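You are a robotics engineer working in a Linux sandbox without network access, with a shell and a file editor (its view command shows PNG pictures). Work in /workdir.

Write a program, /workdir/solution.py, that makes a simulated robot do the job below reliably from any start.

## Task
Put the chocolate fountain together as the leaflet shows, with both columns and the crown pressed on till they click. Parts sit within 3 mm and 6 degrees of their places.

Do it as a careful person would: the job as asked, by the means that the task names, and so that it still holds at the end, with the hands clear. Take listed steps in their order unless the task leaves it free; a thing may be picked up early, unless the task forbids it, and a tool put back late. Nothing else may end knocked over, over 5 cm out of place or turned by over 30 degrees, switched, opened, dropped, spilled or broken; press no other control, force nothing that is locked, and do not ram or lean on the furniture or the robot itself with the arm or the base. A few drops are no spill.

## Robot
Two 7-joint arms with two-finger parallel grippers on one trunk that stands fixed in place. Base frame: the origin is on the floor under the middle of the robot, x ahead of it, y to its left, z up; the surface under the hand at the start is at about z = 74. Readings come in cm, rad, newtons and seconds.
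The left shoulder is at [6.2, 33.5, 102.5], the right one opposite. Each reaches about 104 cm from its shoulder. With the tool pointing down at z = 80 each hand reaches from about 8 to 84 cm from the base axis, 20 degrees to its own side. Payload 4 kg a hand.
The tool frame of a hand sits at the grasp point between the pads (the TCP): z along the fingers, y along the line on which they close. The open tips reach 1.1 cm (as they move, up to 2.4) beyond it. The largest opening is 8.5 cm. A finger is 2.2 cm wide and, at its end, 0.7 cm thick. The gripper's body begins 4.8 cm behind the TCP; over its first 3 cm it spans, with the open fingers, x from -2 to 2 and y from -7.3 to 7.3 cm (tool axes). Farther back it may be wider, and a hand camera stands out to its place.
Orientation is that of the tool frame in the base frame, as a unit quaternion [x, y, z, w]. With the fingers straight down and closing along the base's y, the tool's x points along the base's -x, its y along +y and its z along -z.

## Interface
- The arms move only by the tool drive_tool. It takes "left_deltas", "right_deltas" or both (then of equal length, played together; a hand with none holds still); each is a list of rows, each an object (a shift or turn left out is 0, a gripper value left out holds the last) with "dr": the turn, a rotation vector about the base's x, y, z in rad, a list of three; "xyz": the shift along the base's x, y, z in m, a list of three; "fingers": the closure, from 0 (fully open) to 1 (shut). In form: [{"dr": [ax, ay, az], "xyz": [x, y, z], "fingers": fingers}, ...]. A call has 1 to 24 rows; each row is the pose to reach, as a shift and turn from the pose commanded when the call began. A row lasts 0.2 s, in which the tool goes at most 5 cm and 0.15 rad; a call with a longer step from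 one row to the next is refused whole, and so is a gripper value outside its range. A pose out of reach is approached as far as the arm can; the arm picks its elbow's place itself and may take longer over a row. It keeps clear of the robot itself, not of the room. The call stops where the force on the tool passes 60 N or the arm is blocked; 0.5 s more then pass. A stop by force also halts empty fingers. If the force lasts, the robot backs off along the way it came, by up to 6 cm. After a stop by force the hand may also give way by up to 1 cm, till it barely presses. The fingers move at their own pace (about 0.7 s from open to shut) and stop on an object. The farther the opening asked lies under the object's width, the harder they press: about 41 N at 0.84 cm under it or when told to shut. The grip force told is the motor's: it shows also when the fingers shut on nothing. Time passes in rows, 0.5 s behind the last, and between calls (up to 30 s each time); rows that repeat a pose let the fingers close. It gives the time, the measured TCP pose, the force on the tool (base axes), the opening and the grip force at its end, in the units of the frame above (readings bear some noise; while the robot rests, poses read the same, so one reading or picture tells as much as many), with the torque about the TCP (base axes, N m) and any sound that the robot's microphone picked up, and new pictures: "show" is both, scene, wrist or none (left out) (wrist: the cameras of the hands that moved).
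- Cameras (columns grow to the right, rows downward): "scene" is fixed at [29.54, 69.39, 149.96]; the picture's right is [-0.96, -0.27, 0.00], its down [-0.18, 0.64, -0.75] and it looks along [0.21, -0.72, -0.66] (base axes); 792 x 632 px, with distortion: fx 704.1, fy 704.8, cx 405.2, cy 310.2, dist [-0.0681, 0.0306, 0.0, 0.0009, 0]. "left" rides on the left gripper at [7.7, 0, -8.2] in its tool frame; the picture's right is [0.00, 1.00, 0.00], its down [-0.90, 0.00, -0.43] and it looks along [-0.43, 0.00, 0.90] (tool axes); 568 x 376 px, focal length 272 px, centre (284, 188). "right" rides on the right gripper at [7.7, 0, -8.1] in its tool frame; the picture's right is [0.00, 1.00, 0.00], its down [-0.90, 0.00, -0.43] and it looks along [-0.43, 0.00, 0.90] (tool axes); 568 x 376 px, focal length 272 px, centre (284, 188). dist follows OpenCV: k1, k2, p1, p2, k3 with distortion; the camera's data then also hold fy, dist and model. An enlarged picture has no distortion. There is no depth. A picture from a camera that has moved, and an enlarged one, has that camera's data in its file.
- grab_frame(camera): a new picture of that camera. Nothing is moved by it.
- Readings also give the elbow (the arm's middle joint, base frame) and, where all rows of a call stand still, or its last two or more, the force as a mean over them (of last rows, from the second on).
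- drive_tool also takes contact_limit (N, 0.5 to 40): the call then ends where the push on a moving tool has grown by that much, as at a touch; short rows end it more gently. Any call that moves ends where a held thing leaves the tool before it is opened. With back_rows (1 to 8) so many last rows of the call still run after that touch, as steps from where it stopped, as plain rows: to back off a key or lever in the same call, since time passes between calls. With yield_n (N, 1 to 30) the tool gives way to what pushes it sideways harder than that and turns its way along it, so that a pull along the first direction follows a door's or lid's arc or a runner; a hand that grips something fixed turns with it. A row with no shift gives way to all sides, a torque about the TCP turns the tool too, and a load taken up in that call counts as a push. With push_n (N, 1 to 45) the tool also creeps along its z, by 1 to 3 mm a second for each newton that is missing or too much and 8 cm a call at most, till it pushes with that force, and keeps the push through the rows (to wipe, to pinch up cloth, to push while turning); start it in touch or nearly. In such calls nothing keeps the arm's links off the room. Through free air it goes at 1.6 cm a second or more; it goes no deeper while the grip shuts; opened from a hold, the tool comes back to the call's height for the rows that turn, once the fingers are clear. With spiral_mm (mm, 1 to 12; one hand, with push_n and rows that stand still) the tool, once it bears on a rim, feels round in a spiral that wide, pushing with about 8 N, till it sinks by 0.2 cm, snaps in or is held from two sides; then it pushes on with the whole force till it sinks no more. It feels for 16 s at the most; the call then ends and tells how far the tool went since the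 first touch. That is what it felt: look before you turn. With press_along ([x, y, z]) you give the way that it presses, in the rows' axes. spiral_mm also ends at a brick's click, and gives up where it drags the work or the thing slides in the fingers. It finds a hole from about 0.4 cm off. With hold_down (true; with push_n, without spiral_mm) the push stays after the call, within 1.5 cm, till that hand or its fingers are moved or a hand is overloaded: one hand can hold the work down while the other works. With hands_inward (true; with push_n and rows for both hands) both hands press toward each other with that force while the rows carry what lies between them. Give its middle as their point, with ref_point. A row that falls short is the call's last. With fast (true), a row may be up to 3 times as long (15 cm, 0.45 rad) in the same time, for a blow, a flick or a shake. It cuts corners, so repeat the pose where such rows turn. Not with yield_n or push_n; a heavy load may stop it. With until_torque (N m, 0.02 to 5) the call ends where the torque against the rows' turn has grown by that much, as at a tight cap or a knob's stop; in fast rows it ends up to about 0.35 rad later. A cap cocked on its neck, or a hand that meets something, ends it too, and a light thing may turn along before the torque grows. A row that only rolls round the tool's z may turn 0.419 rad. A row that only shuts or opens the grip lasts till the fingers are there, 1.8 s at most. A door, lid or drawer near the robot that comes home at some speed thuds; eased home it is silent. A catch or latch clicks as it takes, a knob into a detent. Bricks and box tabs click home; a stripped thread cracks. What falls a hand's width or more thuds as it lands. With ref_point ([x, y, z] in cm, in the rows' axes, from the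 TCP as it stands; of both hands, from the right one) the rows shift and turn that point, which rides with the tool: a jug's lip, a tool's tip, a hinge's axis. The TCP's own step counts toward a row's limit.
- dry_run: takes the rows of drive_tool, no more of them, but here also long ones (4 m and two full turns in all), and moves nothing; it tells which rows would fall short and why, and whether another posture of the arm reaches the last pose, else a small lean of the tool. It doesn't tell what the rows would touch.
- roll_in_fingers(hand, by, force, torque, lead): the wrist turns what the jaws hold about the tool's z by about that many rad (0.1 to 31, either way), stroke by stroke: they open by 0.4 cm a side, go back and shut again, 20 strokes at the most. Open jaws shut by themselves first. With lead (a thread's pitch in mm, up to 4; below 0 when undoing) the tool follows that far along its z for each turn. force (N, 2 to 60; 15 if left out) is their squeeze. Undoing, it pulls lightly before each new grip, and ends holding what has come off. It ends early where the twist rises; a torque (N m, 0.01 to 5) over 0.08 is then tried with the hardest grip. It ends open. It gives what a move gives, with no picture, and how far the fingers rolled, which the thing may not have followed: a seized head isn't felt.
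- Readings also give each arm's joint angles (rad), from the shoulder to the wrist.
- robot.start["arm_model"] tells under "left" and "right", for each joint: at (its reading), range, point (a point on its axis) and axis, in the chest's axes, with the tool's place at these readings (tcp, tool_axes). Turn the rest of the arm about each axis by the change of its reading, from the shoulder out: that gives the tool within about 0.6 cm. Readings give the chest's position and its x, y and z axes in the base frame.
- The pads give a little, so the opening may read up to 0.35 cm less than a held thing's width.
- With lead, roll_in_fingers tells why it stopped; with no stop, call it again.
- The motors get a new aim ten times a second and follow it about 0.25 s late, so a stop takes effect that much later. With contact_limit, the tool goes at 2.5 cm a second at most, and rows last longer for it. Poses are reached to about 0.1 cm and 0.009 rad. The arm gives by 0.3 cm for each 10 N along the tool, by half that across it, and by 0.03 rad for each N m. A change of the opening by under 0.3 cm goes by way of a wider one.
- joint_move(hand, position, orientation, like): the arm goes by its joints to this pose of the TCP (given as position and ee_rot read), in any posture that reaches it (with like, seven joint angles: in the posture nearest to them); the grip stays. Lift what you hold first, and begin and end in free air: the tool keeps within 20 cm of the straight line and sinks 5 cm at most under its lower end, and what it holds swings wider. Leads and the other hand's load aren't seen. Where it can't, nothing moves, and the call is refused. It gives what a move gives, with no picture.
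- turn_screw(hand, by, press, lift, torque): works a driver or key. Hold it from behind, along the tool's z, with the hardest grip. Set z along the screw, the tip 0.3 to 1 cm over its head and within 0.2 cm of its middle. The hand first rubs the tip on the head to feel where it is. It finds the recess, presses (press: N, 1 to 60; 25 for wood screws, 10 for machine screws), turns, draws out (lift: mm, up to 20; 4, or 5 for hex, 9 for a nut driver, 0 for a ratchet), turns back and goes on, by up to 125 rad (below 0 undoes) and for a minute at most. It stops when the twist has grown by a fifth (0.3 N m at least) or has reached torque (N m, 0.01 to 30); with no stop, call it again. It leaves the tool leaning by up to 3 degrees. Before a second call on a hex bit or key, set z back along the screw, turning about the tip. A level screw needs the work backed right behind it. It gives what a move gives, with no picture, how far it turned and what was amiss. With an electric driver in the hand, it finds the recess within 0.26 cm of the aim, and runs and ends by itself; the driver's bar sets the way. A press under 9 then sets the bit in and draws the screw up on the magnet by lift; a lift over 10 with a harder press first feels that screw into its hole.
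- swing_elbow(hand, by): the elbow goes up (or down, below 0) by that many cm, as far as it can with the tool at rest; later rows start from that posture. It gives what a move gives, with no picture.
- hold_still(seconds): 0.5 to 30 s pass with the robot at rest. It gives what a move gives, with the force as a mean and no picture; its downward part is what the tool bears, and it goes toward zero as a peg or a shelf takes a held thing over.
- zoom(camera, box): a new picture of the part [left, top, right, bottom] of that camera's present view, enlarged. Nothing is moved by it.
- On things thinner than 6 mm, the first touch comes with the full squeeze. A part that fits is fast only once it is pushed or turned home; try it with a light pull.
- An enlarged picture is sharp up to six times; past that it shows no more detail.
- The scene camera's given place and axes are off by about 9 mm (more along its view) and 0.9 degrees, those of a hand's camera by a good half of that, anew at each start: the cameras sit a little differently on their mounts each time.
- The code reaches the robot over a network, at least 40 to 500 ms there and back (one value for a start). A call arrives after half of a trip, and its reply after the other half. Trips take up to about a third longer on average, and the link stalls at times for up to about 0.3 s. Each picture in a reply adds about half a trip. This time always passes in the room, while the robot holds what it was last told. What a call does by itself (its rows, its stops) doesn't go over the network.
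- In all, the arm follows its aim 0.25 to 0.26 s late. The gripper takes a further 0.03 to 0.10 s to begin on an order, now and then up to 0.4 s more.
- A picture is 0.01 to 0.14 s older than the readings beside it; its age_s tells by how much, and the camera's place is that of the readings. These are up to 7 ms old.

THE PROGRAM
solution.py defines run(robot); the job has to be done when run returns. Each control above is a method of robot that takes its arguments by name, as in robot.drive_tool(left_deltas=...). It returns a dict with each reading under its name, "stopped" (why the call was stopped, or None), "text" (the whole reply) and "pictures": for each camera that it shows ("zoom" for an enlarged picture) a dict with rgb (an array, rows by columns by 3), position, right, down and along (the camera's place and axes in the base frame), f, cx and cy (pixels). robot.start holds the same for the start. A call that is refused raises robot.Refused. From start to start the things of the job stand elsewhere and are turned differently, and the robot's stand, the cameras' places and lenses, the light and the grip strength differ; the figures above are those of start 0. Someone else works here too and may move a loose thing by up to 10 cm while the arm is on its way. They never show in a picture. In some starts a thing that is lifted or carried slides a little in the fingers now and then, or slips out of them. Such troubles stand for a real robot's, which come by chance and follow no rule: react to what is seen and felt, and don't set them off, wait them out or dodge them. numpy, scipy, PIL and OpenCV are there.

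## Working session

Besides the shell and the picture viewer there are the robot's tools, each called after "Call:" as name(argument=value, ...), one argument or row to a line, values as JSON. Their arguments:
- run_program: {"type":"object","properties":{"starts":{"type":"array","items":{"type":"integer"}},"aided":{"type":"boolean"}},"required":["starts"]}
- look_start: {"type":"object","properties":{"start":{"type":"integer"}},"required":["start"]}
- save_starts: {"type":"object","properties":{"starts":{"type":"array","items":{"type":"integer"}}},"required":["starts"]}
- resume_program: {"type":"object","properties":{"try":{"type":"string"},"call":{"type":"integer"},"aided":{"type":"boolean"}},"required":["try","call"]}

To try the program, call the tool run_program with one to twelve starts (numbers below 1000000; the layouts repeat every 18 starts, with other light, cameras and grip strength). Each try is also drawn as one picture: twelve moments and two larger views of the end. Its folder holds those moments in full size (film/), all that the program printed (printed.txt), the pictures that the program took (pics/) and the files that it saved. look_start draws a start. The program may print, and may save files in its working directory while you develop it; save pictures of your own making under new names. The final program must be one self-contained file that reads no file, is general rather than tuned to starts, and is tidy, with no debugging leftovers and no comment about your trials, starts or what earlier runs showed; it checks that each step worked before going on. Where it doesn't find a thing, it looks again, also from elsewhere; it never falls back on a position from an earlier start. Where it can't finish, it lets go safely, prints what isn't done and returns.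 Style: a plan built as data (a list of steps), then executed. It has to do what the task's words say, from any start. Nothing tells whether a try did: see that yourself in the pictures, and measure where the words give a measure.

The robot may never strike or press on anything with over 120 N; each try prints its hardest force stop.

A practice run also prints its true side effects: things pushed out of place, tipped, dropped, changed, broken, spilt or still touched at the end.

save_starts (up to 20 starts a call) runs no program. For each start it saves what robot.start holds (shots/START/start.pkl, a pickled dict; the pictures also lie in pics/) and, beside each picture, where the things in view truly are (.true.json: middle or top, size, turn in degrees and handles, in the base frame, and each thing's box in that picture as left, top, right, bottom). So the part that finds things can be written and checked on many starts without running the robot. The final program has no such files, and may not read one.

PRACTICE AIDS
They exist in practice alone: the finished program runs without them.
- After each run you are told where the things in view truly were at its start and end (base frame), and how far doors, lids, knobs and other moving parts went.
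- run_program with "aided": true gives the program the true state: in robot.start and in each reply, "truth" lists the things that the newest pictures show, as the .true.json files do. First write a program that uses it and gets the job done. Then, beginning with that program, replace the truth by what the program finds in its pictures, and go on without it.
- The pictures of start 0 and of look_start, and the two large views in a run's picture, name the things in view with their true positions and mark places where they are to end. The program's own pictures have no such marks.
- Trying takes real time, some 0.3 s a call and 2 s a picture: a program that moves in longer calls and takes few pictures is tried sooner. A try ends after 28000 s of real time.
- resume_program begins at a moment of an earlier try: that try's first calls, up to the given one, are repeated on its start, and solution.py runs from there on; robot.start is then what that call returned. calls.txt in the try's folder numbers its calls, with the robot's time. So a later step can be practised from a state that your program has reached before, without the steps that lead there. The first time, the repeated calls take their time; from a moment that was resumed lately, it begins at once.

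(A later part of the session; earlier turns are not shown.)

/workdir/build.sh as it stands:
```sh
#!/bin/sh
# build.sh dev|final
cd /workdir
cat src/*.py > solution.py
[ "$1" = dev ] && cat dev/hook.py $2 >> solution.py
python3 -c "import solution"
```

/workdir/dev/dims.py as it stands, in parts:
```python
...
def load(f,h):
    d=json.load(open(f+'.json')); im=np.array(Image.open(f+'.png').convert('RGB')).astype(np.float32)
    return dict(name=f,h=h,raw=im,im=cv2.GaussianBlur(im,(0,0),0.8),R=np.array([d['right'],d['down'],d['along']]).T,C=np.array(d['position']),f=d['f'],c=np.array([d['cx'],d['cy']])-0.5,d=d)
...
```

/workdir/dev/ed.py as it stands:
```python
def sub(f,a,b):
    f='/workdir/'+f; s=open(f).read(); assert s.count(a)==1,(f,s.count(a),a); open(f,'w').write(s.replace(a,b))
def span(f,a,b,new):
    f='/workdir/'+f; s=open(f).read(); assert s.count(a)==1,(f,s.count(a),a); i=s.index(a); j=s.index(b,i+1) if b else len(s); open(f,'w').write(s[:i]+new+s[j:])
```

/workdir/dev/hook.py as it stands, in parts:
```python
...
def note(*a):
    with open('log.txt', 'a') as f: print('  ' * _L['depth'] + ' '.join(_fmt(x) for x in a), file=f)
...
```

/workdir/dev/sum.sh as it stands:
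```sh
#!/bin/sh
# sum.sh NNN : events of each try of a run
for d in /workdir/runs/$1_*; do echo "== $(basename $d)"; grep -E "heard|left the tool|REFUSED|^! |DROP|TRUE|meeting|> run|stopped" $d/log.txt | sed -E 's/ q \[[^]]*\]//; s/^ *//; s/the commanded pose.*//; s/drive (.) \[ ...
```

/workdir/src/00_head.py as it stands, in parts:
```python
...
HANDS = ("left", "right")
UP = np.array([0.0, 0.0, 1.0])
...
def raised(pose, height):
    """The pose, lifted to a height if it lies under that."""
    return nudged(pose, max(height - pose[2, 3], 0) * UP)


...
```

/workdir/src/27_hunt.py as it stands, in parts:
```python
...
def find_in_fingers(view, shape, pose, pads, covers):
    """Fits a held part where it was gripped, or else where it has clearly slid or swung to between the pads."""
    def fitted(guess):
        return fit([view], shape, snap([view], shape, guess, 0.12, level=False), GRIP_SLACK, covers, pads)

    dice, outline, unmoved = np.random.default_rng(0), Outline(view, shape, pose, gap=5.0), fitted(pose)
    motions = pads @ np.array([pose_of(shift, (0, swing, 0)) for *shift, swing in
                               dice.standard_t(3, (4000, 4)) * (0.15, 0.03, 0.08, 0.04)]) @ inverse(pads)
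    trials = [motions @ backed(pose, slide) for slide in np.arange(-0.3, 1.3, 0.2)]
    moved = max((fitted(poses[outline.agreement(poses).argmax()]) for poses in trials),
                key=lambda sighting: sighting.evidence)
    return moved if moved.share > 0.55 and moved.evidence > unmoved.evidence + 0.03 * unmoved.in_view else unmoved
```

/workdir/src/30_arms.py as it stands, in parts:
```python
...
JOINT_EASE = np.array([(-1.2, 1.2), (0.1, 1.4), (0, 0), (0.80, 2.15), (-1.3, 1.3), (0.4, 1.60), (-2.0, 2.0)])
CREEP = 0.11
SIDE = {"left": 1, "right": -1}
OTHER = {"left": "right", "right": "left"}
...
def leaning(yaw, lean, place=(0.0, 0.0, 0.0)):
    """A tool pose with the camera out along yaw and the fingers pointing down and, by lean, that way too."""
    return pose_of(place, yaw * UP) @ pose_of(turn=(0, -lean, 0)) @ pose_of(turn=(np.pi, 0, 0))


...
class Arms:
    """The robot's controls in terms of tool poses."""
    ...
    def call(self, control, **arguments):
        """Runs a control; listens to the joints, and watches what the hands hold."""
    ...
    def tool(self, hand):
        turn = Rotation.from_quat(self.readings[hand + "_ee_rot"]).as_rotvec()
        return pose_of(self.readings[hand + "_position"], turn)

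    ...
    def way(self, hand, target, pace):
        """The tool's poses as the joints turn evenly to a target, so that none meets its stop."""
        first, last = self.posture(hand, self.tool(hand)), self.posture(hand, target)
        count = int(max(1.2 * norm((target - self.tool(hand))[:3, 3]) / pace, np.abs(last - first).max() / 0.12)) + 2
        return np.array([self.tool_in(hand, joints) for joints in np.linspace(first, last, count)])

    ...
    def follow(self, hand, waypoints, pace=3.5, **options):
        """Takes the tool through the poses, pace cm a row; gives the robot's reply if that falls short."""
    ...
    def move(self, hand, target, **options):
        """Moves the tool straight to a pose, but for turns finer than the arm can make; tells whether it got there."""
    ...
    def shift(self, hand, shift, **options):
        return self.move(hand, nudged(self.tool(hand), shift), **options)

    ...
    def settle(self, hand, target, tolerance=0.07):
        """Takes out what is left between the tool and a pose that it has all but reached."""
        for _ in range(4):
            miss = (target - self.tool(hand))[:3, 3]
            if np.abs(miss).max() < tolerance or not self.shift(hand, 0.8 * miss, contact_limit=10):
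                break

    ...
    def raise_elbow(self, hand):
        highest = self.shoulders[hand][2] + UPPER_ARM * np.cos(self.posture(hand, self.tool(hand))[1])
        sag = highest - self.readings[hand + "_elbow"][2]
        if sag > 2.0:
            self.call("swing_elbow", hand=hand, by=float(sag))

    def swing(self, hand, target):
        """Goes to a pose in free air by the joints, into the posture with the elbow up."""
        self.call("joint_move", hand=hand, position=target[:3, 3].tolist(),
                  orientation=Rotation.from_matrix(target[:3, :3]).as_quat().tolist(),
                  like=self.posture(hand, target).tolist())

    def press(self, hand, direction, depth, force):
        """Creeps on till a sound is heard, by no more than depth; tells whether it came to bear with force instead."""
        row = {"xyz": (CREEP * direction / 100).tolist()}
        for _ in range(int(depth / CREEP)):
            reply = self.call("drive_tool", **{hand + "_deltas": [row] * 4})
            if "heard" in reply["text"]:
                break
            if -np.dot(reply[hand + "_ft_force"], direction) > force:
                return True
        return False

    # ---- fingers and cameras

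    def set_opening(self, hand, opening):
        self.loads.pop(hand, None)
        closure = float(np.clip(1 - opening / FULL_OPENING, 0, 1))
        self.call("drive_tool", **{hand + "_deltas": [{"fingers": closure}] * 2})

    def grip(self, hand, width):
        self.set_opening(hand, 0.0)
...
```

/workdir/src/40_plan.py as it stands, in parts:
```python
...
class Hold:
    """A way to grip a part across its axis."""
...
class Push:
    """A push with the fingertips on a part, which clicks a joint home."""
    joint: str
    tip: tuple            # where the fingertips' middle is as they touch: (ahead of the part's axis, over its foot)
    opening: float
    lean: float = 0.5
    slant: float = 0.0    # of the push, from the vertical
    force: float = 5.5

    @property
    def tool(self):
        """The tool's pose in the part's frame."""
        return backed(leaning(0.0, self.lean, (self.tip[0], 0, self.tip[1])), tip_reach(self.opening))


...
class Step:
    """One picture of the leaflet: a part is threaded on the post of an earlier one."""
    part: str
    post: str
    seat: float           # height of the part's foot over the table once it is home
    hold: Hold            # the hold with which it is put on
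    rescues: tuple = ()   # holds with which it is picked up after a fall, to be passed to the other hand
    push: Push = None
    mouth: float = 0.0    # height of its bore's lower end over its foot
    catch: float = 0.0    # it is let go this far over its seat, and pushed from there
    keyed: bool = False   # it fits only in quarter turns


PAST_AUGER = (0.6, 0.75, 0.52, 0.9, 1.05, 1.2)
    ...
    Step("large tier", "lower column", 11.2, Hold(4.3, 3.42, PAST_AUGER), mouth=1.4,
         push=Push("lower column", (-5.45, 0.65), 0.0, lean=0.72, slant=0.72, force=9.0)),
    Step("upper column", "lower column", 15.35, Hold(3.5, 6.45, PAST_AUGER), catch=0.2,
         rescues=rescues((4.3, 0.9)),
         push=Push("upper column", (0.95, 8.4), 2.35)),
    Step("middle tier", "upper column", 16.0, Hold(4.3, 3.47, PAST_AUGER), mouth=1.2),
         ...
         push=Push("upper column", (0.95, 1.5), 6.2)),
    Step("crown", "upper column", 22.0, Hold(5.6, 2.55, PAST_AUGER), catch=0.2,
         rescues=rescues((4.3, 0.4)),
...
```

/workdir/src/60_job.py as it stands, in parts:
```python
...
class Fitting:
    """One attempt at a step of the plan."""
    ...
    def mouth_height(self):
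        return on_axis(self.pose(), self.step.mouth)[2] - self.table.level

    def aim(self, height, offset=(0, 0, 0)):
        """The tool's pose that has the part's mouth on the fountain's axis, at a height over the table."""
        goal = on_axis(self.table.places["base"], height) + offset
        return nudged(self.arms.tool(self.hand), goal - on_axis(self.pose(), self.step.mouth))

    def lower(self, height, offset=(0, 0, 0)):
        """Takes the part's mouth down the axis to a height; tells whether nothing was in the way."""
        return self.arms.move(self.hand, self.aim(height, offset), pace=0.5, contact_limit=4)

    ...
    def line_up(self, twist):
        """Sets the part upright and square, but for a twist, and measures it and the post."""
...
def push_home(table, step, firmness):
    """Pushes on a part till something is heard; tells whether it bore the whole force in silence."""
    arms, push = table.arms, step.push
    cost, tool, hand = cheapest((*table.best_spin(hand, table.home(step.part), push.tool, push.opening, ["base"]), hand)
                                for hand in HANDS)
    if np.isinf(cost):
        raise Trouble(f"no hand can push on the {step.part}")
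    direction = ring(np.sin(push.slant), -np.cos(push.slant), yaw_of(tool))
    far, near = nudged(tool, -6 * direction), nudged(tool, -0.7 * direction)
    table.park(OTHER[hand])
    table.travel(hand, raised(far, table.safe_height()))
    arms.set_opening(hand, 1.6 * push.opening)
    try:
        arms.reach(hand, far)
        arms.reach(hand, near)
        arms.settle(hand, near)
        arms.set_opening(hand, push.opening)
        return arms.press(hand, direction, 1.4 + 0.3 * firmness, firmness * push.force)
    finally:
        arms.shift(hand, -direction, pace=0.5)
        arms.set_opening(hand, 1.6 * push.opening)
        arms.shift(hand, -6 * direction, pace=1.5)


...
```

```bash
cd /workdir && cp -r src src_v3 && cat > dev/x2.py <<'E'

def run(robot):
    arms = Arms(robot); dice = np.random.default_rng(1); out = []
    for h in HANDS:
        arms.move(h, raised(arms.tool(h), 110)); arms.swing(h, leaning(0.0, 0.6, (58, 40 * SIDE[h], 112)))
    for h, p, yaw in (('right', (62, -5, 112), 0.4), ('right', (50, -10, 108), 0.1)):
        arms.follow(h, arms.way(h, leaning(yaw, 0.6, p), 3)[1:]); arms.raise_elbow(h)
        c = np.zeros(3)
        def go(tag, d, n=1, **k):
            nonlocal c
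            d = np.array(d, float); c = c + d
            r = arms.call('drive_tool', **{h + '_deltas': [{'xyz': (d * (i + 1) / n / 100).tolist()} for i in range(n)]}, **k)
            out.append((tag, c.copy(), arms.tool(h), np.array(r[h + '_joint angles']), np.array(r[h + '_ft_force'])))
        for i in range(8):
            k = {'contact_limit': 5} if i % 2 else {}
            go('lat', [*dice.normal(0, .1, 2), 0], **k); go('still', (0, 0, 0))
            for j in range(3): go('down', (0, 0, -.5), 2, **k)
            go('down2', (0, 0, -2), 8, **k); go('down3', (0, 0, -3), 12, **k); go('up', (0, 0, 6.5), 4)
        out.append(None)
    _pickle.dump(out, open('out.pkl', 'wb'))
E
./build.sh dev dev/x2.py
```

```text
(no output)
```

Call:
run_program(
  starts=[0],
  aided=true,
)

```text
start 0: the program ran to its end; ended at 241 s after 134 calls; force stops 0; side effects: none; picture: runs/032_start0/film.png
truly, at the start (base frame, cm): fountain base middle [65.1, -10.8, 79.1], turned -45.0 degrees; fountain basin middle [65.7, 11.1, 76.0], turned -88.0 degrees; fountain auger middle [48.7, 4.1, 82.7], turned -102.0 degrees; large fountain tier middle [69.5, -32.5, 75.6], turned 89.0 degrees; middle fountain tier middle [54.4, -36.0, 76.0], turned -100.0 degrees; small fountain tier middle [47.7, -18.4, 75.2], turned -130.0 degrees; lower fountain column middle [45.9, 20.4, 78.7], turned -171.0 degrees; upper fountain column middle [52.4, 31.8, 77.9], turned -158.0 degrees; fountain crown middle [74.5, -45.0, 75.3], turned 79.0 degrees; peg stand middle [48.7, 4.1, 75.4], turned -102.0 degrees; fountain leaflet middle [88.6, -8.0, 87.3], turned -90.0 degrees
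truly, at the end (base frame, cm): fountain base middle [65.1, -10.8, 79.1], turned -45.0 degrees; fountain basin middle [65.7, 11.1, 76.0], turned -88.0 degrees; fountain auger middle [48.7, 4.1, 82.7], turned -102.0 degrees; large fountain tier middle [69.5, -32.5, 75.6], turned 89.0 degrees; middle fountain tier middle [54.4, -36.0, 76.0], turned -100.0 degrees; small fountain tier middle [47.7, -18.4, 75.2], turned -130.0 degrees; lower fountain column middle [45.9, 20.4, 78.7], turned -171.0 degrees; upper fountain column middle [52.4, 31.8, 77.9], turned -158.0 degrees; fountain crown middle [74.5, -45.0, 75.3], turned 79.0 degrees; toadstool biscuit middle [58.7, 49.5, 77.9], turned -90.0 degrees; short fir biscuit middle [63.7, 49.5, 78.7], turned -90.0 degrees; pointed fir biscuit middle [68.7, 49.5, 79.5], turned -90.0 degrees; peg stand middle [48.7, 4.1, 75.4], turned -102.0 degrees; wafer roll middle [53.7, 49.5, 76.3], turned -90.0 degrees; short biscuit rack middle [61.2, 49.5, 75.0], turned -90.0 degrees
```

```bash
cd /workdir && ./build.sh dev && python3 - <<'E'
import pickle,numpy as np,glob
np.set_printoptions(suppress=True,precision=2,linewidth=170)
o=pickle.load(open(glob.glob('runs/032*/out.pkl')[0],'rb')); k=o.index(None) if 0 else [i for i,x in enumerate(o) if x is None]
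for seg in (o[:k[0]],o[k[0]+1:k[1]]):
    e=np.array([x[2][:3,3]-x[1] for x in seg]); e-=e.mean(0)
    if seg[0] is o[0]:
      for x,y in list(zip(seg,e))[:24]: print(x[0].ljust(6),np.rint(y*100).astype(int),np.rint(x[3]*1000).astype(int))
    E=e.reshape(8,8,3); print('x',np.rint(E[...,0]*100).astype(int).tolist()); print('y',np.rint(E[...,1]*100).astype(int).tolist())
    print(np.std([x[4] for x in seg],0))
E
```

```text
lat    [ 2 -2  7] [ 386  353 -147 1361  147  841 -171]
still  [ 2 -2  6] [ 386  353 -147 1361  147  841 -171]
down   [ 2 -2 -3] [ 386  354 -147 1379  148  822 -175]
down   [ -8  -3 -13] [ 387  354 -145 1396  150  805 -178]
down   [-11  -1  -7] [ 387  356 -143 1408  152  791 -180]
down2  [5 6 6] [ 391  370 -140 1450  159  737 -190]
down3  [-3 -2 -7] [ 396  387 -129 1525  173  644 -208]
up     [-6  2 18] [ 387  349 -147 1361  147  843 -173]
lat    [-5 -7 11] [ 382  349 -147 1365  143  840 -168]
still  [-5 -6 13] [ 382  349 -147 1365  143  841 -168]
down   [-7  7  5] [ 386  353 -145 1381  147  822 -173]
down   [-15  -3   5] [ 384  351 -145 1396  148  808 -173]
down   [-10  -1   5] [ 384  354 -145 1407  150  794 -176]
down2  [ 6 -6 -6] [ 386  368 -140 1454  155  733 -183]
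down3  [-2 11 -1] [ 396  389 -129 1522  173  646 -206]
up     [  4  14 -11] [ 386  354 -145 1365  145  836 -171]
lat    [ 1  8 -9] [ 386  354 -145 1363  145  838 -169]
still  [ 1  8 -8] [ 386  354 -145 1363  145  838 -169]
down   [ 3 -3 -7] [ 384  356 -145 1377  145  822 -169]
down   [2 2 3] [ 384  358 -143 1388  147  810 -171]
down   [ 0 -1  2] [ 386  360 -143 1401  148  796 -175]
down2  [-3  0 -1] [ 387  370 -138 1452  157  735 -185]
down3  [ 7 -4  3] [ 393  391 -129 1518  169  646 -199]
up     [4 3 1] [ 384  354 -145 1360  143  840 -168]
x [[2, 2, 2, -8, -11, 5, -3, -6], [-5, -5, -7, -15, -10, 6, -2, 4], [1, 1, 3, 2, 0, -3, 7, 4], [7, 8, 6, -6, -2, -2, -4, 2], [8, 8, 5, 7, -2, -2, 3, 14], [12, 12, -2, 4, 0, 5, -7, 4], [2, 3, 9, 3, 1, 6, -10, -8], [-7, -6, -5, -11, -6, -4, 3, -14]]
y [[-2, -2, -2, -3, -1, 6, -2, 2], [-7, -6, 7, -3, -1, -6, 11, 14], [8, 8, -3, 2, -1, 0, -4, 3], [6, 5, 5, 1, 5, 0, 9, -14], [-2, -5, -8, -6, -9, -7, 0, -5], [0, 0, 6, 8, -4, -8, -3, -4], [-8, -7, 4, 5, -8, -2, 6, 7], [13, 13, -2, 1, 0, 2, -7, -3]]
[0.47 0.54 0.59]
x [[4, 3, 6, 0, -1, -10, -2, -11], [-16, -15, -3, -15, -5, -4, -8, 2], [3, 3, -5, -1, 4, 6, 4, 5], [1, 1, 1, 1, -1, 2, 3, -7], [9, 9, -3, -1, -1, 1, 2, 1], [3, 3, 1, 1, 3, 1, 4, 13], [10, 19, 12, 0, -9, 3, -6, 3], [5, 5, -2, -2, -8, -14, 1, -4]]
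y [[-3, -2, -2, -4, -7, -7, -8, 1], [2, 1, -1, 1, 1, -8, 2, 10], [11, 11, -1, 1, -10, 4, 1, -2], [2, 1, -2, 3, 9, -3, 1, 5], [-5, -4, -5, -4, -7, 2, -9, -5], [0, 0, -3, 9, 6, -2, -3, 13], [14, 17, 2, -11, -7, 9, 8, 3], [-2, -2, -12, -8, -9, -6, -4, 7]]
[0.54 0.45 0.46]
```

```bash
cd /workdir && cat > dev/x3.py <<'E'

def _press(self, hand, direction, depth, force):
    rows = [{"xyz": (share * depth * direction / 100).tolist()} for share in [*np.arange(1, 23) / 22, 0.5]]
    reply = self.call("drive_tool", **{hand + "_deltas": rows}, contact_limit=force - 2.5, back_rows=1)
    return bool(reply["stopped"]) and "heard" not in reply["text"]
Arms.press = _press
_thread = Fitting.thread
def _thread2(self):
    arms, step = self.arms, self.step
    if step.post != 'upper column': return _thread(self)
    fast = int(self.table.level * 1e5) % 2
    for _ in range(6):
        self.line_up(0); arms.settle(self.hand, self.aim(self.mouth_height()))
        if self.lower(23.5):
            arms.settle(self.hand, self.aim(self.mouth_height()), 0.05)
            if arms.shift(self.hand, (22.93 - self.mouth_height()) * UP, pace=0.2, contact_limit=4):
                d = self.mouth_height() - (step.seat + step.mouth + step.catch + 0.3); n = int(d / 1.5) + 1
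                note('DROP fast' if fast else 'DROP free', float(self.mouth_height()))
                if fast:
                    rows = [{'xyz': [0, 0, -d * (i + 1) / n / 100]} for i in range(n)]; rows += [dict(rows[-1], fingers=1 - self.hold.opening / 8.5)]
                    arms.loads.clear(); arms.call('drive_tool', **{self.hand + '_deltas': rows})
                return
        arms.shift(self.hand, UP, pace=0.4)
Fitting.thread = _thread2
E
./build.sh dev dev/x3.py
```

```text
(no output)
```

Call:
run_program(
  starts=[48,49,50,51,52,53,36,41],
  aided=true,
)

```text
start 48: the program ran to its end; ended at 1150 s after 573 calls; force stops 0; side effects: none; picture: runs/033_start48/film.png
truly, at the start (base frame, cm): fountain base middle [66.8, -3.4, 79.1], turned -88.0 degrees; fountain basin middle [73.2, 25.7, 76.0], turned -55.0 degrees; fountain auger middle [53.3, 15.1, 82.7], turned -99.0 degrees; large fountain tier middle [73.7, -22.0, 75.6], turned -90.0 degrees; middle fountain tier middle [52.7, -31.8, 76.0], turned -170.0 degrees; small fountain tier middle [59.0, -18.6, 75.2], turned 144.0 degrees; lower fountain column middle [52.4, 32.2, 78.7], turned 17.0 degrees; upper fountain column middle [53.6, 0.7, 77.9], turned -101.0 degrees; fountain crown middle [62.0, -42.7, 75.3], turned 164.0 degrees; peg stand middle [53.3, 15.1, 75.4], turned -99.0 degrees
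truly, at the end (base frame, cm): fountain base middle [66.8, -3.4, 79.1], turned -88.0 degrees; fountain basin middle [67.1, -3.4, 83.0], turned -29.0 degrees; fountain auger middle [67.0, -3.3, 90.2], turned -89.0 degrees; large fountain tier middle [67.1, -3.4, 86.8], turned -120.0 degrees; middle fountain tier middle [67.0, -3.4, 92.0], turned -89.0 degrees; small fountain tier middle [67.1, -3.4, 94.4], turned 78.0 degrees; lower fountain column middle [67.1, -3.4, 86.2], turned -47.0 degrees; upper fountain column middle [67.1, -3.4, 93.3], turned 33.0 degrees; fountain crown middle [67.1, -3.4, 97.3], turned 154.0 degrees; short fir biscuit middle [68.7, 54.5, 78.7], turned -90.0 degrees; toadstool lock pin middle [64.8, -77.1, 77.0], turned -90.0 degrees; pointed fir biscuit middle [73.7, 54.5, 79.5], turned -90.0 degrees; short biscuit rack middle [66.2, 54.5, 75.0], turned -90.0 degrees
basin: it slipped out of the fingers
upper column: it slipped out of the fingers
small tier: it slipped out of the fingers
The fountain is together.

start 49: the program ran to its end; ended at 1009 s after 526 calls; force stops 0; side effects: none; picture: runs/033_start49/film.png
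truly, at the start (base frame, cm): fountain base middle [40.6, -2.3, 79.1], turned 89.0 degrees; fountain basin middle [52.0, 17.3, 76.0], turned 1.0 degrees; fountain auger middle [33.1, 15.3, 82.7], turned -75.0 degrees; large fountain tier middle [55.0, -19.5, 75.6], turned -86.0 degrees; middle fountain tier middle [34.5, -35.1, 76.0], turned 100.0 degrees; small fountain tier middle [39.2, -20.4, 75.2], turned 28.0 degrees; lower fountain column middle [33.7, 26.3, 78.7], turned 164.0 degrees; upper fountain column middle [44.2, 32.2, 77.9], turned -46.0 degrees; fountain crown middle [71.3, -33.0, 75.3], turned 114.0 degrees; fountain leaflet middle [73.6, -3.0, 87.3], turned -90.0 degrees; peg stand middle [33.1, 15.3, 75.4], turned -75.0 degrees
truly, at the end (base frame, cm): fountain basin middle [40.4, -2.4, 83.0], turned -46.0 degrees; fountain auger middle [40.5, -2.2, 90.2], turned -91.0 degrees; large fountain tier middle [40.4, -2.4, 86.8], turned -150.0 degrees; middle fountain tier middle [40.4, -2.4, 92.0], turned 28.0 degrees; small fountain tier middle [40.3, -2.4, 94.4], turned 37.0 degrees; lower fountain column middle [40.4, -2.4, 86.2], turned 71.0 degrees; upper fountain column middle [40.4, -2.4, 93.3], turned -143.0 degrees; fountain crown middle [40.4, -2.4, 97.3], turned 106.0 degrees; pointed fir biscuit middle [53.7, 54.5, 79.5], turned -90.0 degrees; short fir biscuit middle [48.7, 54.5, 78.7], turned -90.0 degrees; toadstool biscuit middle [43.7, 54.5, 77.9], turned -90.0 degrees; toadstool lock pin middle [44.8, -77.1, 77.0], turned -90.0 degrees; short biscuit rack middle [46.2, 54.5, 75.0], turned -90.0 degrees; wafer roll middle [38.7, 54.5, 76.3], turned -90.0 degrees; pin block middle [44.8, -77.1, 75.7], turned -90.0 degrees
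small tier: the small tier isn't where it was
small tier: the small tier isn't where it was
The fountain is together.

start 50: the program ran to its end; ended at 973 s after 549 calls; force stops 0; side effects: none; picture: runs/033_start50/film.png
truly, at the start (base frame, cm): fountain base middle [61.4, 1.2, 79.1], turned -141.0 degrees; fountain basin middle [58.9, 27.9, 76.0], turned -18.0 degrees; fountain auger middle [44.4, 9.9, 82.7], turned -73.0 degrees; large fountain tier middle [61.3, -26.5, 75.6], turned 134.0 degrees; middle fountain tier middle [44.8, -35.4, 76.0], turned -79.0 degrees; small fountain tier middle [44.2, -6.5, 75.2], turned 112.0 degrees; lower fountain column middle [41.4, 41.2, 78.7], turned 56.0 degrees; upper fountain column middle [42.2, 30.7, 77.9], turned -60.0 degrees; fountain crown middle [59.1, -42.6, 75.3], turned -159.0 degrees; peg stand middle [44.4, 9.9, 75.4], turned -73.0 degrees
truly, at the end (base frame, cm): fountain base middle [61.4, 1.2, 79.1], turned -141.0 degrees; fountain basin middle [61.6, 1.0, 83.0], turned -64.0 degrees; fountain auger middle [61.6, 1.0, 90.2], turned -51.0 degrees; large fountain tier middle [61.6, 0.9, 86.8], turned -178.0 degrees; middle fountain tier middle [61.6, 0.9, 92.0], turned 7.0 degrees; small fountain tier middle [61.6, 1.0, 94.4], turned 88.0 degrees; lower fountain column middle [61.6, 1.0, 86.2], turned 102.0 degrees; upper fountain column middle [61.6, 1.0, 93.3], turned -147.0 degrees; fountain crown middle [61.6, 1.0, 97.3], turned -174.0 degrees; toadstool biscuit middle [53.7, 54.5, 77.9], turned -90.0 degrees; short fir biscuit middle [58.7, 54.5, 78.7], turned -90.0 degrees; pointed fir biscuit middle [63.7, 54.5, 79.5], turned -90.0 degrees; wafer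 roll middle [48.7, 54.5, 76.3], turned -90.0 degrees; toadstool lock pin middle [54.8, -77.1, 77.0], turned -90.0 degrees; short biscuit rack middle [56.2, 54.5, 75.0], turned -90.0 degrees; gingerbread roof panel middle [47.7, 69.8, 75.1], turned -90.0 degrees
auger: it doesn't sit square on the spindle
upper column: it slipped out of the fingers
middle tier: it slipped out of the fingers
middle tier: it slipped out of the fingers
The fountain is together.

start 51: the program ran to its end; ended at 1122 s after 519 calls; force stops 0; side effects: none; picture: runs/033_start51/film.png
truly, at the start (base frame, cm): fountain base middle [56.8, 3.8, 79.1], turned -62.0 degrees; fountain basin middle [56.1, 31.4, 76.0], turned -169.0 degrees; large fountain tier middle [52.8, -17.1, 75.6], turned 155.0 degrees; middle fountain tier middle [46.0, -40.9, 76.0], turned 85.0 degrees; small fountain tier middle [35.7, -16.1, 75.2], turned -71.0 degrees; lower fountain column middle [40.1, -2.6, 78.7], turned -113.0 degrees; upper fountain column middle [38.8, 39.4, 77.9], turned -32.0 degrees; fountain crown middle [71.2, -36.7, 75.3], turned 167.0 degrees; peg stand middle [38.5, 12.1, 75.4], turned -107.0 degrees; fountain leaflet middle [78.6, -3.0, 87.3], turned -90.0 degrees
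truly, at the end (base frame, cm): fountain basin middle [57.1, 3.9, 83.0], turned 134.0 degrees; fountain auger middle [57.0, 3.8, 90.2], turned -63.0 degrees; large fountain tier middle [57.1, 3.9, 86.8], turned -156.0 degrees; middle fountain tier middle [57.0, 3.9, 92.0], turned 40.0 degrees; small fountain tier middle [57.1, 3.9, 94.4], turned -72.0 degrees; lower fountain column middle [57.1, 3.9, 86.2], turned -114.0 degrees; upper fountain column middle [57.1, 3.9, 93.3], turned 71.0 degrees; fountain crown middle [57.1, 3.9, 97.3], turned 164.0 degrees; short fir biscuit middle [53.7, 54.5, 78.7], turned -90.0 degrees; toadstool biscuit middle [48.7, 54.5, 77.9], turned -90.0 degrees; pointed fir biscuit middle [58.7, 54.5, 79.5], turned -90.0 degrees; wafer roll middle [43.7, 54.5, 76.3], turned -90.0 degrees; short biscuit rack middle [51.2, 54.5, 75.0], turned -90.0 degrees; toadstool lock pin middle [49.8, -77.1, 77.0], turned -90.0 degrees; gingerbread roof panel middle [42.7, 69.8, 75.1], turned -90.0 degrees; gingerbread roof panel middle [58.7, 69.8, 75.1], turned -90.0 degrees
upper column: it slipped out of the fingers
The fountain is together.

start 52: the program ran to its end; ended at 720 s after 394 calls; force stops 0; side effects: none; picture: runs/033_start52/film.png
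truly, at the start (base frame, cm): fountain base middle [66.2, 13.6, 79.1], turned 155.0 degrees; fountain basin middle [66.4, 35.9, 76.0], turned -86.0 degrees; fountain auger middle [48.6, 23.2, 82.7], turned -93.0 degrees; large fountain tier middle [67.5, -7.5, 75.6], turned 84.0 degrees; middle fountain tier middle [50.6, -20.5, 76.0], turned 47.0 degrees; small fountain tier middle [54.2, -2.8, 75.2], turned -68.0 degrees; lower fountain column middle [45.1, 14.2, 78.7], turned 108.0 degrees; upper fountain column middle [46.1, 35.5, 77.9], turned 45.0 degrees; fountain crown middle [74.8, -25.0, 75.3], turned -12.0 degrees; peg stand middle [48.6, 23.2, 75.4], turned -93.0 degrees
truly, at the end (base frame, cm): fountain base middle [66.2, 13.6, 79.1], turned 155.0 degrees; fountain basin middle [66.2, 13.3, 83.0], turned -43.0 degrees; fountain auger middle [66.3, 13.4, 90.2], turned -115.0 degrees; large fountain tier middle [66.2, 13.3, 86.8], turned 98.0 degrees; middle fountain tier middle [66.2, 13.3, 92.0], turned 124.0 degrees; small fountain tier middle [66.2, 13.3, 94.4], turned -85.0 degrees; lower fountain column middle [66.2, 13.3, 86.2], turned 81.0 degrees; upper fountain column middle [66.2, 13.3, 93.3], turned 94.0 degrees; fountain crown middle [66.2, 13.3, 97.3], turned 45.0 degrees; toadstool lock pin middle [59.8, -62.1, 77.0], turned -90.0 degrees; toadstool biscuit middle [58.7, 69.5, 77.9], turned -90.0 degrees; short fir biscuit middle [63.7, 69.5, 78.7], turned -90.0 degrees; wafer roll middle [53.7, 69.5, 76.3], turned -90.0 degrees; pin block middle [59.8, -62.1, 75.7], turned -90.0 degrees; pointed fir biscuit middle [68.7, 69.5, 79.5], turned -90.0 degrees; short biscuit rack middle [61.2, 69.5, 75.0], turned -90.0 degrees
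The fountain is together.

start 53: the program ran to its end; ended at 983 s after 445 calls; force stops 0; side effects: none; picture: runs/033_start53/film.png
truly, at the start (base frame, cm): fountain base middle [65.9, -7.8, 79.1], turned -59.0 degrees; fountain basin middle [68.3, 13.9, 76.0], turned -89.0 degrees; fountain auger middle [50.7, 6.5, 82.7], turned -90.0 degrees; large fountain tier middle [66.0, -26.5, 75.6], turned -98.0 degrees; middle fountain tier middle [51.0, -41.2, 76.0], turned -109.0 degrees; small fountain tier middle [47.7, -17.6, 75.2], turned 37.0 degrees; lower fountain column middle [54.9, 18.8, 78.7], turned 21.0 degrees; upper fountain column middle [43.3, -6.5, 77.9], turned 165.0 degrees; fountain crown middle [77.3, -44.5, 75.3], turned -168.0 degrees; peg stand middle [50.7, 6.5, 75.4], turned -90.0 degrees
truly, at the end (base frame, cm): fountain base middle [65.9, -7.8, 79.1], turned -59.0 degrees; fountain basin middle [66.1, -7.7, 83.0], turned -53.0 degrees; fountain auger middle [66.0, -7.7, 90.2], turned -150.0 degrees; large fountain tier middle [66.2, -7.7, 86.8], turned -131.0 degrees; middle fountain tier middle [66.1, -7.8, 92.0], turned -156.0 degrees; small fountain tier middle [66.1, -7.7, 94.4], turned 89.0 degrees; lower fountain column middle [66.1, -7.7, 86.2], turned -33.0 degrees; upper fountain column middle [66.1, -7.7, 93.3], turned 143.0 degrees; fountain crown middle [66.1, -7.7, 97.3], turned -173.0 degrees; toadstool lock pin middle [59.8, -82.1, 77.0], turned -90.0 degrees
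auger: it doesn't sit square on the spindle
The fountain is together.

start 36: the program ran to its end; ended at 721 s after 411 calls; force stops 0; side effects: none; picture: runs/033_start36/film.png
truly, at the start (base frame, cm): fountain base middle [65.1, -10.8, 79.1], turned -45.0 degrees; fountain basin middle [65.7, 11.1, 76.0], turned -88.0 degrees; fountain auger middle [48.7, 4.1, 82.7], turned -102.0 degrees; large fountain tier middle [69.5, -32.5, 75.6], turned 89.0 degrees; middle fountain tier middle [54.4, -36.0, 76.0], turned -100.0 degrees; small fountain tier middle [47.7, -18.4, 75.2], turned -130.0 degrees; lower fountain column middle [45.9, 20.4, 78.7], turned -171.0 degrees; upper fountain column middle [52.4, 31.8, 77.9], turned -158.0 degrees; fountain crown middle [74.5, -45.0, 75.3], turned 79.0 degrees; peg stand middle [48.7, 4.1, 75.4], turned -102.0 degrees
truly, at the end (base frame, cm): fountain base middle [65.1, -10.8, 79.1], turned -45.0 degrees; fountain basin middle [65.3, -10.6, 83.0], turned -54.0 degrees; fountain auger middle [65.2, -10.6, 90.2], turned -136.0 degrees; large fountain tier middle [65.4, -10.6, 86.8], turned 117.0 degrees; middle fountain tier middle [65.2, -10.6, 92.0], turned -154.0 degrees; small fountain tier middle [65.3, -10.6, 94.4], turned -61.0 degrees; lower fountain column middle [65.3, -10.6, 86.2], turned 118.0 degrees; upper fountain column middle [65.3, -10.6, 93.3], turned 121.0 degrees; fountain crown middle [65.3, -10.6, 97.3], turned 77.0 degrees; toadstool biscuit middle [58.7, 49.5, 77.9], turned -90.0 degrees; wafer roll middle [53.7, 49.5, 76.3], turned -90.0 degrees; short fir biscuit middle [63.7, 49.5, 78.7], turned -90.0 degrees; pointed fir biscuit middle [68.7, 49.5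, 79.5], turned -90.0 degrees; short biscuit rack middle [61.2, 49.5, 75.0], turned -90.0 degrees; toadstool lock pin middle [59.8, -82.1, 77.0], turned -90.0 degrees
The fountain is together.

start 41: the program ran to its end; ended at 955 s after 500 calls; force stops 0; side effects: none; picture: runs/033_start41/film.png
truly, at the start (base frame, cm): fountain base middle [65.7, -1.3, 79.1], turned 107.0 degrees; fountain basin middle [81.5, 28.1, 76.0], turned -93.0 degrees; fountain auger middle [65.1, 26.4, 82.7], turned -80.0 degrees; large fountain tier middle [84.9, -14.4, 75.6], turned -95.0 degrees; middle fountain tier middle [67.3, -19.1, 76.0], turned -87.0 degrees; small fountain tier middle [84.5, 3.8, 75.2], turned -129.0 degrees; lower fountain column middle [59.5, 35.3, 78.7], turned 94.0 degrees; upper fountain column middle [74.5, 47.5, 77.9], turned 55.0 degrees; fountain crown middle [70.6, -34.0, 75.3], turned 62.0 degrees; peg stand middle [65.1, 26.4, 75.4], turned -80.0 degrees
truly, at the end (base frame, cm): fountain base middle [65.7, -1.3, 79.1], turned 107.0 degrees; fountain basin middle [65.5, -1.4, 83.0], turned -78.0 degrees; fountain auger middle [65.5, -1.3, 90.2], turned -72.0 degrees; large fountain tier middle [65.6, -1.4, 86.8], turned -96.0 degrees; middle fountain tier middle [65.5, -1.4, 92.0], turned -115.0 degrees; small fountain tier middle [65.5, -1.4, 94.4], turned -85.0 degrees; lower fountain column middle [65.5, -1.4, 86.2], turned 112.0 degrees; upper fountain column middle [65.5, -1.4, 93.3], turned 51.0 degrees; fountain crown middle [65.5, -1.4, 97.3], turned 52.0 degrees; wafer roll middle [68.7, 64.5, 76.3], turned -90.0 degrees; toadstool biscuit middle [73.7, 64.5, 77.9], turned -90.0 degrees
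The fountain is together.
```

```bash
cd /workdir; dev/sum.sh 033 | cut -c1-140
```

```text
== 033_start36
bas aug low (snap#190) lar upp 
   #273 r [ 65.02 -10.71 100.72] F [-0.5 -0.5 -0.2] w 2.320 g 0 | a touch in row 13; it went on from row 23 | heard: snap, pop
(snap#293) mid 
   DROP fast 22.968
sma 
   DROP fast 22.925
cro 
   DROP fast 22.955
(snap#403) 
== 033_start41
bas aug low (snap#185) lar upp (snap#267) mid 
   DROP fast 23.010

   #301 r [64.85 -1.57 94.77] F [-0.2  0.1  0. ] w 6.170 g 0 | heard: pop
(snap#336) sma 
   DROP fast 22.925

   #374 l [64.57 -1.09 97.39] F [-0.1 -0.3  0.2] w 6.180 g 0 | heard: pop
(snap#408) cro 
   DROP fast 22.850

   #457 r [ 65.26  -1.22 101.86] F [ 0.9 -0.5  0.4] w 4.680 g 0 | a touch in row 13; it went on from row 23 | heard: snap, pop
(snap#489) 
== 033_start48
bas 
   REFUSED drive_tool Trouble('it slipped out of the fingers')

   ! run Trouble('it slipped out of the fingers')
bas aug low (snap#226) lar upp 
   REFUSED drive_tool Trouble('it slipped out of the fingers')

   ! run Trouble('it slipped out of the fingers')
upp (snap#367) mid 
   DROP fast 22.919

   #401 r [66.24 -3.6  94.73] F [ 0.5  1.1 -0.1] w 6.110 g 0 | heard: pop
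(snap#433) sma 
   REFUSED drive_tool Trouble('it slipped out of the fingers')

   ! run Trouble('it slipped out of the fingers')
sma 
   DROP fast 22.917
cro 
   DROP fast 23.002
(snap#562) 
== 033_start49
bas aug low (snap#188) lar 
   #228 r [39.68 -2.56 90.19] F [-0.2 -0.1  0.2] w 4.260 g 23 | heard: pop
(snap#229) upp 
   #280 r [ 40.2   -2.43 100.71] F [-0.2 -0.5  0.1] w 2.320 g 0 | a touch in row 13; it went on from row 23 | heard: snap, pop
(snap#303) mid 
   #341 r [39.91 -2.54 99.97] F [-0.1 -1.   0.4] w 4.250 g 22 | heard: pop

   DROP free 22.732
(snap#378) sma 
   ! run Trouble("the small tier isn't where it was")
sma 
   ! run Trouble("the small tier isn't where it was")
sma 
   DROP free 22.779
cro 
   DROP free 22.927

   #476 r [ 40.28  -2.24 101.9 ] F [0.1 0.2 0.7] w 4.720 g 0 | a touch in row 11; it went on from row 23 | heard: snap, pop
(snap#515) 
== 033_start50
bas aug 
   ! run Trouble("it doesn't sit square on the spindle")
aug low (snap#206) lar upp 
   REFUSED drive_tool Trouble('it slipped out of the fingers')

   ! run Trouble('it slipped out of the fingers')
upp (snap#335) mid 
   REFUSED drive_tool Trouble('it slipped out of the fingers')

   ! run Trouble('it slipped out of the fingers')
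mid 
   REFUSED drive_tool Trouble('it slipped out of the fingers')

   ! run Trouble('it slipped out of the fingers')
mid 
   DROP fast 22.936
sma 
   DROP fast 23.021
cro 
   DROP fast 22.965
(snap#538) 
== 033_start51
bas aug low (snap#174) lar upp 
   REFUSED drive_tool Trouble('it slipped out of the fingers')

   ! run Trouble('it slipped out of the fingers')
upp (snap#310) mid 
   DROP fast 22.888
sma 
   DROP fast 22.905
cro 
   DROP fast 22.922

   #431 l [ 57.02   4.   102.05] F [-0.1 -1.1 -0.5] w 4.690 g 0 | a touch in row 12; it went on from row 23 | heard: snap, pop
(snap#507) 
== 033_start52
bas aug low (snap#172) lar upp 
   #250 l [ 65.89  13.3  100.75] F [-0.2  0.6  0.7] w 2.320 g 0 | a touch in row 14; it went on from row 23 | heard: snap, pop
(snap#270) mid 
   DROP free 22.833
sma 
   DROP free 22.877
cro 
   DROP free 23.034
(snap#387) 
== 033_start53
bas aug 
   ! run Trouble("it doesn't sit square on the spindle")
aug low (snap#219) lar upp (snap#307) mid 
   DROP free 23.015
sma 
   DROP free 23.001
cro 
   DROP free 22.910

   #403 r [ 65.97  -7.66 101.86] F [ 0.4 -0.4 -0.3] w 4.680 g 0 | a touch in row 13; it went on from row 23 | heard: snap, pop
(snap#435) 
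```

```bash
cd /workdir && f(){ grep -vE "^ *#[0-9]+ (drive|grab|zoom|swing|joint)" runs/$1/log.txt | grep -B$3 -A$4 "$2" | sed 's/^ *//' | cut -c1-150; echo; }; f 031_start36 "^! run" 8 3; f 033_start53 "^! run" 22 22 | grep -E "spindle|examine|in hand|after|above|run|cost"; f 033_start50 "^! run" 42 22 | grep -E "spindle|examine|in hand|after|above|run|cost"; grep -E "touch in row|clicks" runs/033_start51/log.txt | tail -12 | cut -c1-200
```

```text
> approach
cost 0.700 right 2.890 lean 0.600
confirm small tier <[ 47.71 -18.43  73.93]y0.0t0.0 184/188=0.94>
confirm base <[ 65.32 -10.66  73.97]y45.5t0.0 367/425=0.85>
confirm small tier <[ 47.32 -19.01  73.93]y0.0t0.0 15/398=0.04>
discover small tier <[ 52.11 -21.05  73.93]y0.0t0.0 333/373=0.87>
! approach Trouble("the small tier isn't where it was")
> let_go
! run Trouble("the small tier isn't where it was")
> run small tier
> approach
cost 0.543 right 2.890 lean 0.600
confirm small tier <[ 52.81 -21.46  73.93]y0.0t0.0 183/190=0.92>
confirm base <[ 65.39 -10.67  73.97]y45.5t0.0 355/424=0.82>
! approach Trouble("the small tier isn't where it was")
> let_go
! run Trouble("the small tier isn't where it was")
> run small tier
> approach
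cost 0.543 right 2.890 lean 0.600

in hand <[50.56  6.53 77.8 ]y-90.4t0.3 545/623=0.86> moved [-0.05 -0.05 -0.04] [-0.16 -0.24 -0.09]
in hand <[63.37 -7.32 87.51]y-148.9t0.2 514/621=0.82> moved [ 0.02 -0.01 -0.  ] [ 0.07 -0.44 -0.05]
in hand <[66.04 -7.62 85.8 ]y-148.7t0.1 513/621=0.82> moved [-0.    0.05  0.02] [ 0.08  0.17 -0.05]
above end 0.065 True
after <[66.04 -7.59 82.85]y-148.7t0.2 92/128=0.68> [ 0.02  0.05 -0.02]
> examine auger [66.02 -7.64 82.88]y-148.7t0.0
examine < [66.06 -7.63 82.92]y-143.7t0.1 0.869
< examine True
! check Trouble("it doesn't sit square on the spindle")
! run Trouble("it doesn't sit square on the spindle")
> run auger
> examine auger [66.06 -7.63 82.92]y-143.7t0.1
examine < [66.04 -7.63 82.96]y-143.0t0.1 0.869
< examine True
cost 0.003 right 14.030 lean 0.250
above end 0.053 True
after <[61.63  1.   81.06]y-45.7t0.1 434/440=0.97> [-0.01 -0.06  0.08]
> run auger
> measure_spindle
spindle <[61.64  1.01 73.98]y38.9t0.0 320/388=0.81>
> examine auger [44.39  9.9  75.38]y0.0t0.0
examine < [44.42  9.89 75.39]y-72.4t0.1 0.867
< examine True
cost 0.016 left 14.030 lean 0.250
in hand <[44.46  9.83 77.84]y-72.4t0.3 537/609=0.87> moved [ 0.08 -0.02  0.02] [-0.25 -0.08 -0.11]
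in hand <[59.04  1.62 87.48]y-51.2t0.2 549/619=0.88> moved [ 0.03 -0.02 -0.03] [ 0.06 -0.08 -0.03]
in hand <[61.77  1.09 85.76]y-51.2t0.2 537/618=0.86> moved [-0.04  0.    0.09] [ 0.01  0.03 -0.04]
above end 0.072 True
after <[61.68  1.09 82.86]y-51.2t0.2 73/116=0.59> [ 0.06  0.05 -0.02]
> examine auger [61.63  1.04 82.88]y-51.2t0.0
examine < [61.63  1.03 82.94]y-55.6t0.1 0.842
< examine True
! check Trouble("it doesn't sit square on the spindle")
! run Trouble("it doesn't sit square on the spindle")
> run auger
> examine auger [61.63  1.03 82.94]y-55.6t0.1
examine < [61.63  1.03 82.89]y-55.3t0.1 0.822
< examine True
cost 0.002 left 14.030 lean 0.250
in hand <[61.67  1.04 82.86]y-55.3t0.2 520/603=0.85> moved [0.03 0.01 0.04] [ 0.12 -0.04  0.01]
after <[61.67  0.98 81.37]y50.3t0.2 152/168=0.86> [-0.02  0.01 -0.01]
> run large tier
cost 0.227 right 3.420 lean 0.600
in hand <[ 61.31 -26.4   76.51]y-0.0t0.1 261/326=0.78> moved [-0.02 -0.1  -0.01] [-0.03 -0.1  -0.02]
in hand <[54.02 -0.6  99.95]y50.3t0.4 250/324=0.75> moved [-0.03  0.03 -0.01] [0.15 0.24 0.1 ]
in hand <[61.67  1.01 96.88]y50.3t0.4 244/326=0.73> moved [0.02 0.01 0.01] [0.07 0.13 0.04]
above end 0.052 True
after <[61.56  0.93 85.23]y50.3t0.2 199/222=0.87> [-0.05 -0.05  0.05]
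> run upper column
cost 0.961 left 6.450 lean 0.600
in hand <[42.15 30.72 76.54]y-0.1t0.6 38/207=0.18> moved [ 0.08 -0.09  0.06] [ 0.03 -0.5   0.02]
! run Trouble('it slipped out of the fingers')
> examine upper column [41.89 31.51 74.03]y-2.1t0.1
examine < [41.89 31.53 74.08]y-4.9t0.1 0.940
< examine True
> run upper column
cost 0.981 left 6.450 lean 0.600
in hand <[41.8  31.5  76.59]y-4.9t0.1 163/241=0.65> moved [ 0.03 -0.02 -0.03] [0.02 0.06 0.01]
in hand <[58.27  2.49 99.91]y-97.8t0.2 182/239=0.74> moved [-0.   -0.   -0.03] [0.02 0.01 0.01]
in hand <[61.6   0.89 98.24]y-97.6t0.3 164/240=0.66> moved [0.   0.01 0.01] [-0.03 -0.19 -0.02]
above end -0.013 True
after <[61.6   0.92 89.41]y-97.6t0.1 178/209=0.82> [-0.01 -0.03  0.08]
> run middle tier
cost 1.018 right 3.470 lean 0.600
in hand <[ 44.71 -35.32  76.54]y-0.0t0.1 389/437=0.87> moved [0.01 0.02 0.01] [0.06 0.19 0.04]
! run Trouble('it slipped out of the fingers')
> examine middle tier [ 48.07 -27.47  74.05]y-2.9t0.1
examine < [ 48.07 -27.47  74.02]y5.1t0.0 0.746
< examine True
> run middle tier
cost 0.804 right 3.470 lean 0.600
! run Trouble('it slipped out of the fingers')
> examine middle tier [ 48.3  -27.7   73.97]y0.7t0.1
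examine < [ 48.26 -27.68  74.  ]y-4.6t0.1 0.835
< examine True
> run middle tier
cost 0.798 right 3.470 lean 0.600
in hand <[ 48.42 -27.7   75.13]y-4.6t0.0 373/414=0.88> moved [-0.76 -0.04  1.14] [0.  0.1 0. ]
#310 drive l [ 0.   -0.   -0.85] {contact_limit:3.000} -> [ 56.82   3.92 100.73]y-22.8t151.1 F [-0.2  0.1 -0.2] w 2.370 g 0 | a touch in row 14; it went on from row 23 | heard: snap
clicks 2 2 False
#431 drive l [ 0.   -0.   -0.85] {contact_limit:3.000} -> [ 57.02   4.   102.05]y-21.7t151.4 F [-0.1 -1.1 -0.5] w 4.690 g 0 | a touch in row 12; it went on from row 23 | heard: snap, pop
clicks 2 3 False
#441 drive l [ 0.   -0.   -0.85] {contact_limit:3.000} -> [ 56.91   3.8  101.88]y-21.7t151.4 F [ 0.  -0.1  0.1] w 4.680 g 0 | a touch in row 15; it went on from row 23
#453 drive l [ 0.   -0.   -0.85] {contact_limit:3.000} -> [57.17  3.81 96.91]y-22.1t151.4 F [ 0.8 -0.1  0.1] w 6.220 g 0 | a touch in row 16; it went on from row 23
#468 drive r [ 0.56  0.05 -0.64] {contact_limit:6.500} -> [49.66  3.03 87.99]y5.4t138.7 F [0.5 0.6 0.4] w 0.030 g 19 | a touch in row 19; it went on from row 23
clicks 2 3 False
#483 drive l [ 0.   -0.   -0.85] {contact_limit:3.000} -> [ 56.96   3.83 101.82]y-21.5t151.6 F [-0.5 -0.4  0.3] w 4.690 g 0 | a touch in row 13; it went on from row 23
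#493 drive l [ 0.   -0.   -0.85] {contact_limit:3.000} -> [57.12  3.8  96.82]y-22.6t151.1 F [-0.4  0.3  0.3] w 6.200 g 0 | a touch in row 15; it went on from row 23
#507 drive r [ 0.56  0.05 -0.64] {contact_limit:6.500} -> [49.71  3.19 88.02]y5.4t138.8 F [-0.4  0.8 -0.7] w 0.030 g 19 | a touch in row 17; it went on from row 23 | heard: snap
clicks 3 3 False
```

```bash
cd /workdir && python3 - <<'E'
exec(open('dev/ed.py').read())
span('src/30_arms.py','    def press(','    # ---- fingers and cameras','''    def press(self, hand, stroke, force):
        """Creeps along a stroke till it meets the force, then backs off; tells whether it met that in silence."""
        rows = [{"xyz": (share * stroke / 100).tolist()} for share in (*np.arange(1, 24) / 23, 0.4)]
        reply = self.call("drive_tool", **{hand + "_deltas": rows}, contact_limit=force, back_rows=1)
        return bool(reply["stopped"]) and "heard" not in reply["text"]

''')
sub('src/30_arms.py','CREEP = 0.11\n','')
f='src/40_plan.py'
sub(f,'force: float = 5.5','force: float = 3.5')
sub(f,'force=9.0','force=8.0')
sub(f,'Push("upper column", (0.95, 8.4), 2.35)','Push("upper column", (0.77, 2.64), 3.85, lean=0.8)')
sub(f,'Hold(5.6, 2.55, PAST_AUGER), catch=0.2','Hold(5.6, 2.55, PAST_AUGER), catch=0.7')
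sub(f,'    catch: float = 0.0    # it is let go this far over its seat, and pushed from there','    catch: float = 0.0    # it is let go this far over its seat, to be pushed home')
f='src/60_job.py'
sub(f,'arms.press(hand, direction, 1.4 + 0.3 * firmness, firmness * push.force)','arms.press(hand, (1.4 + 0.3 * firmness) * direction, firmness * push.force)')
sub(f,'''        arms.shift(hand, -direction, pace=0.5)
''','')
sub('src/27_hunt.py','np.arange(-0.3, 1.3, 0.2)','np.arange(-0.3, 2.0, 0.2)')
E
grep -h -A1 "went on from row" runs/033_start52/log.txt | head -4 | cut -c1-250; ./build.sh dev
```

```text
#172 drive l [ 0.   -0.   -0.85] {contact_limit:3.000} -> [65.65 13.31 94.34]y-2.0t145.6 F [0.3 0.8 0.1] w 2.840 g 0 | a touch in row 12; it went on from row 23 | heard: snap
#173 drive l [0. 0. 1.]  -> [65.69 13.25 95.33]y-2.0t145.6 F [ 0.7  0.1 -0.4] w 2.840 g 0
--
#250 drive l [ 0.   -0.   -0.85] {contact_limit:3.000} -> [ 65.89  13.3  100.75]y-12.6t151.2 F [-0.2  0.6  0.7] w 2.320 g 0 | a touch in row 14; it went on from row 23 | heard: snap, pop
```

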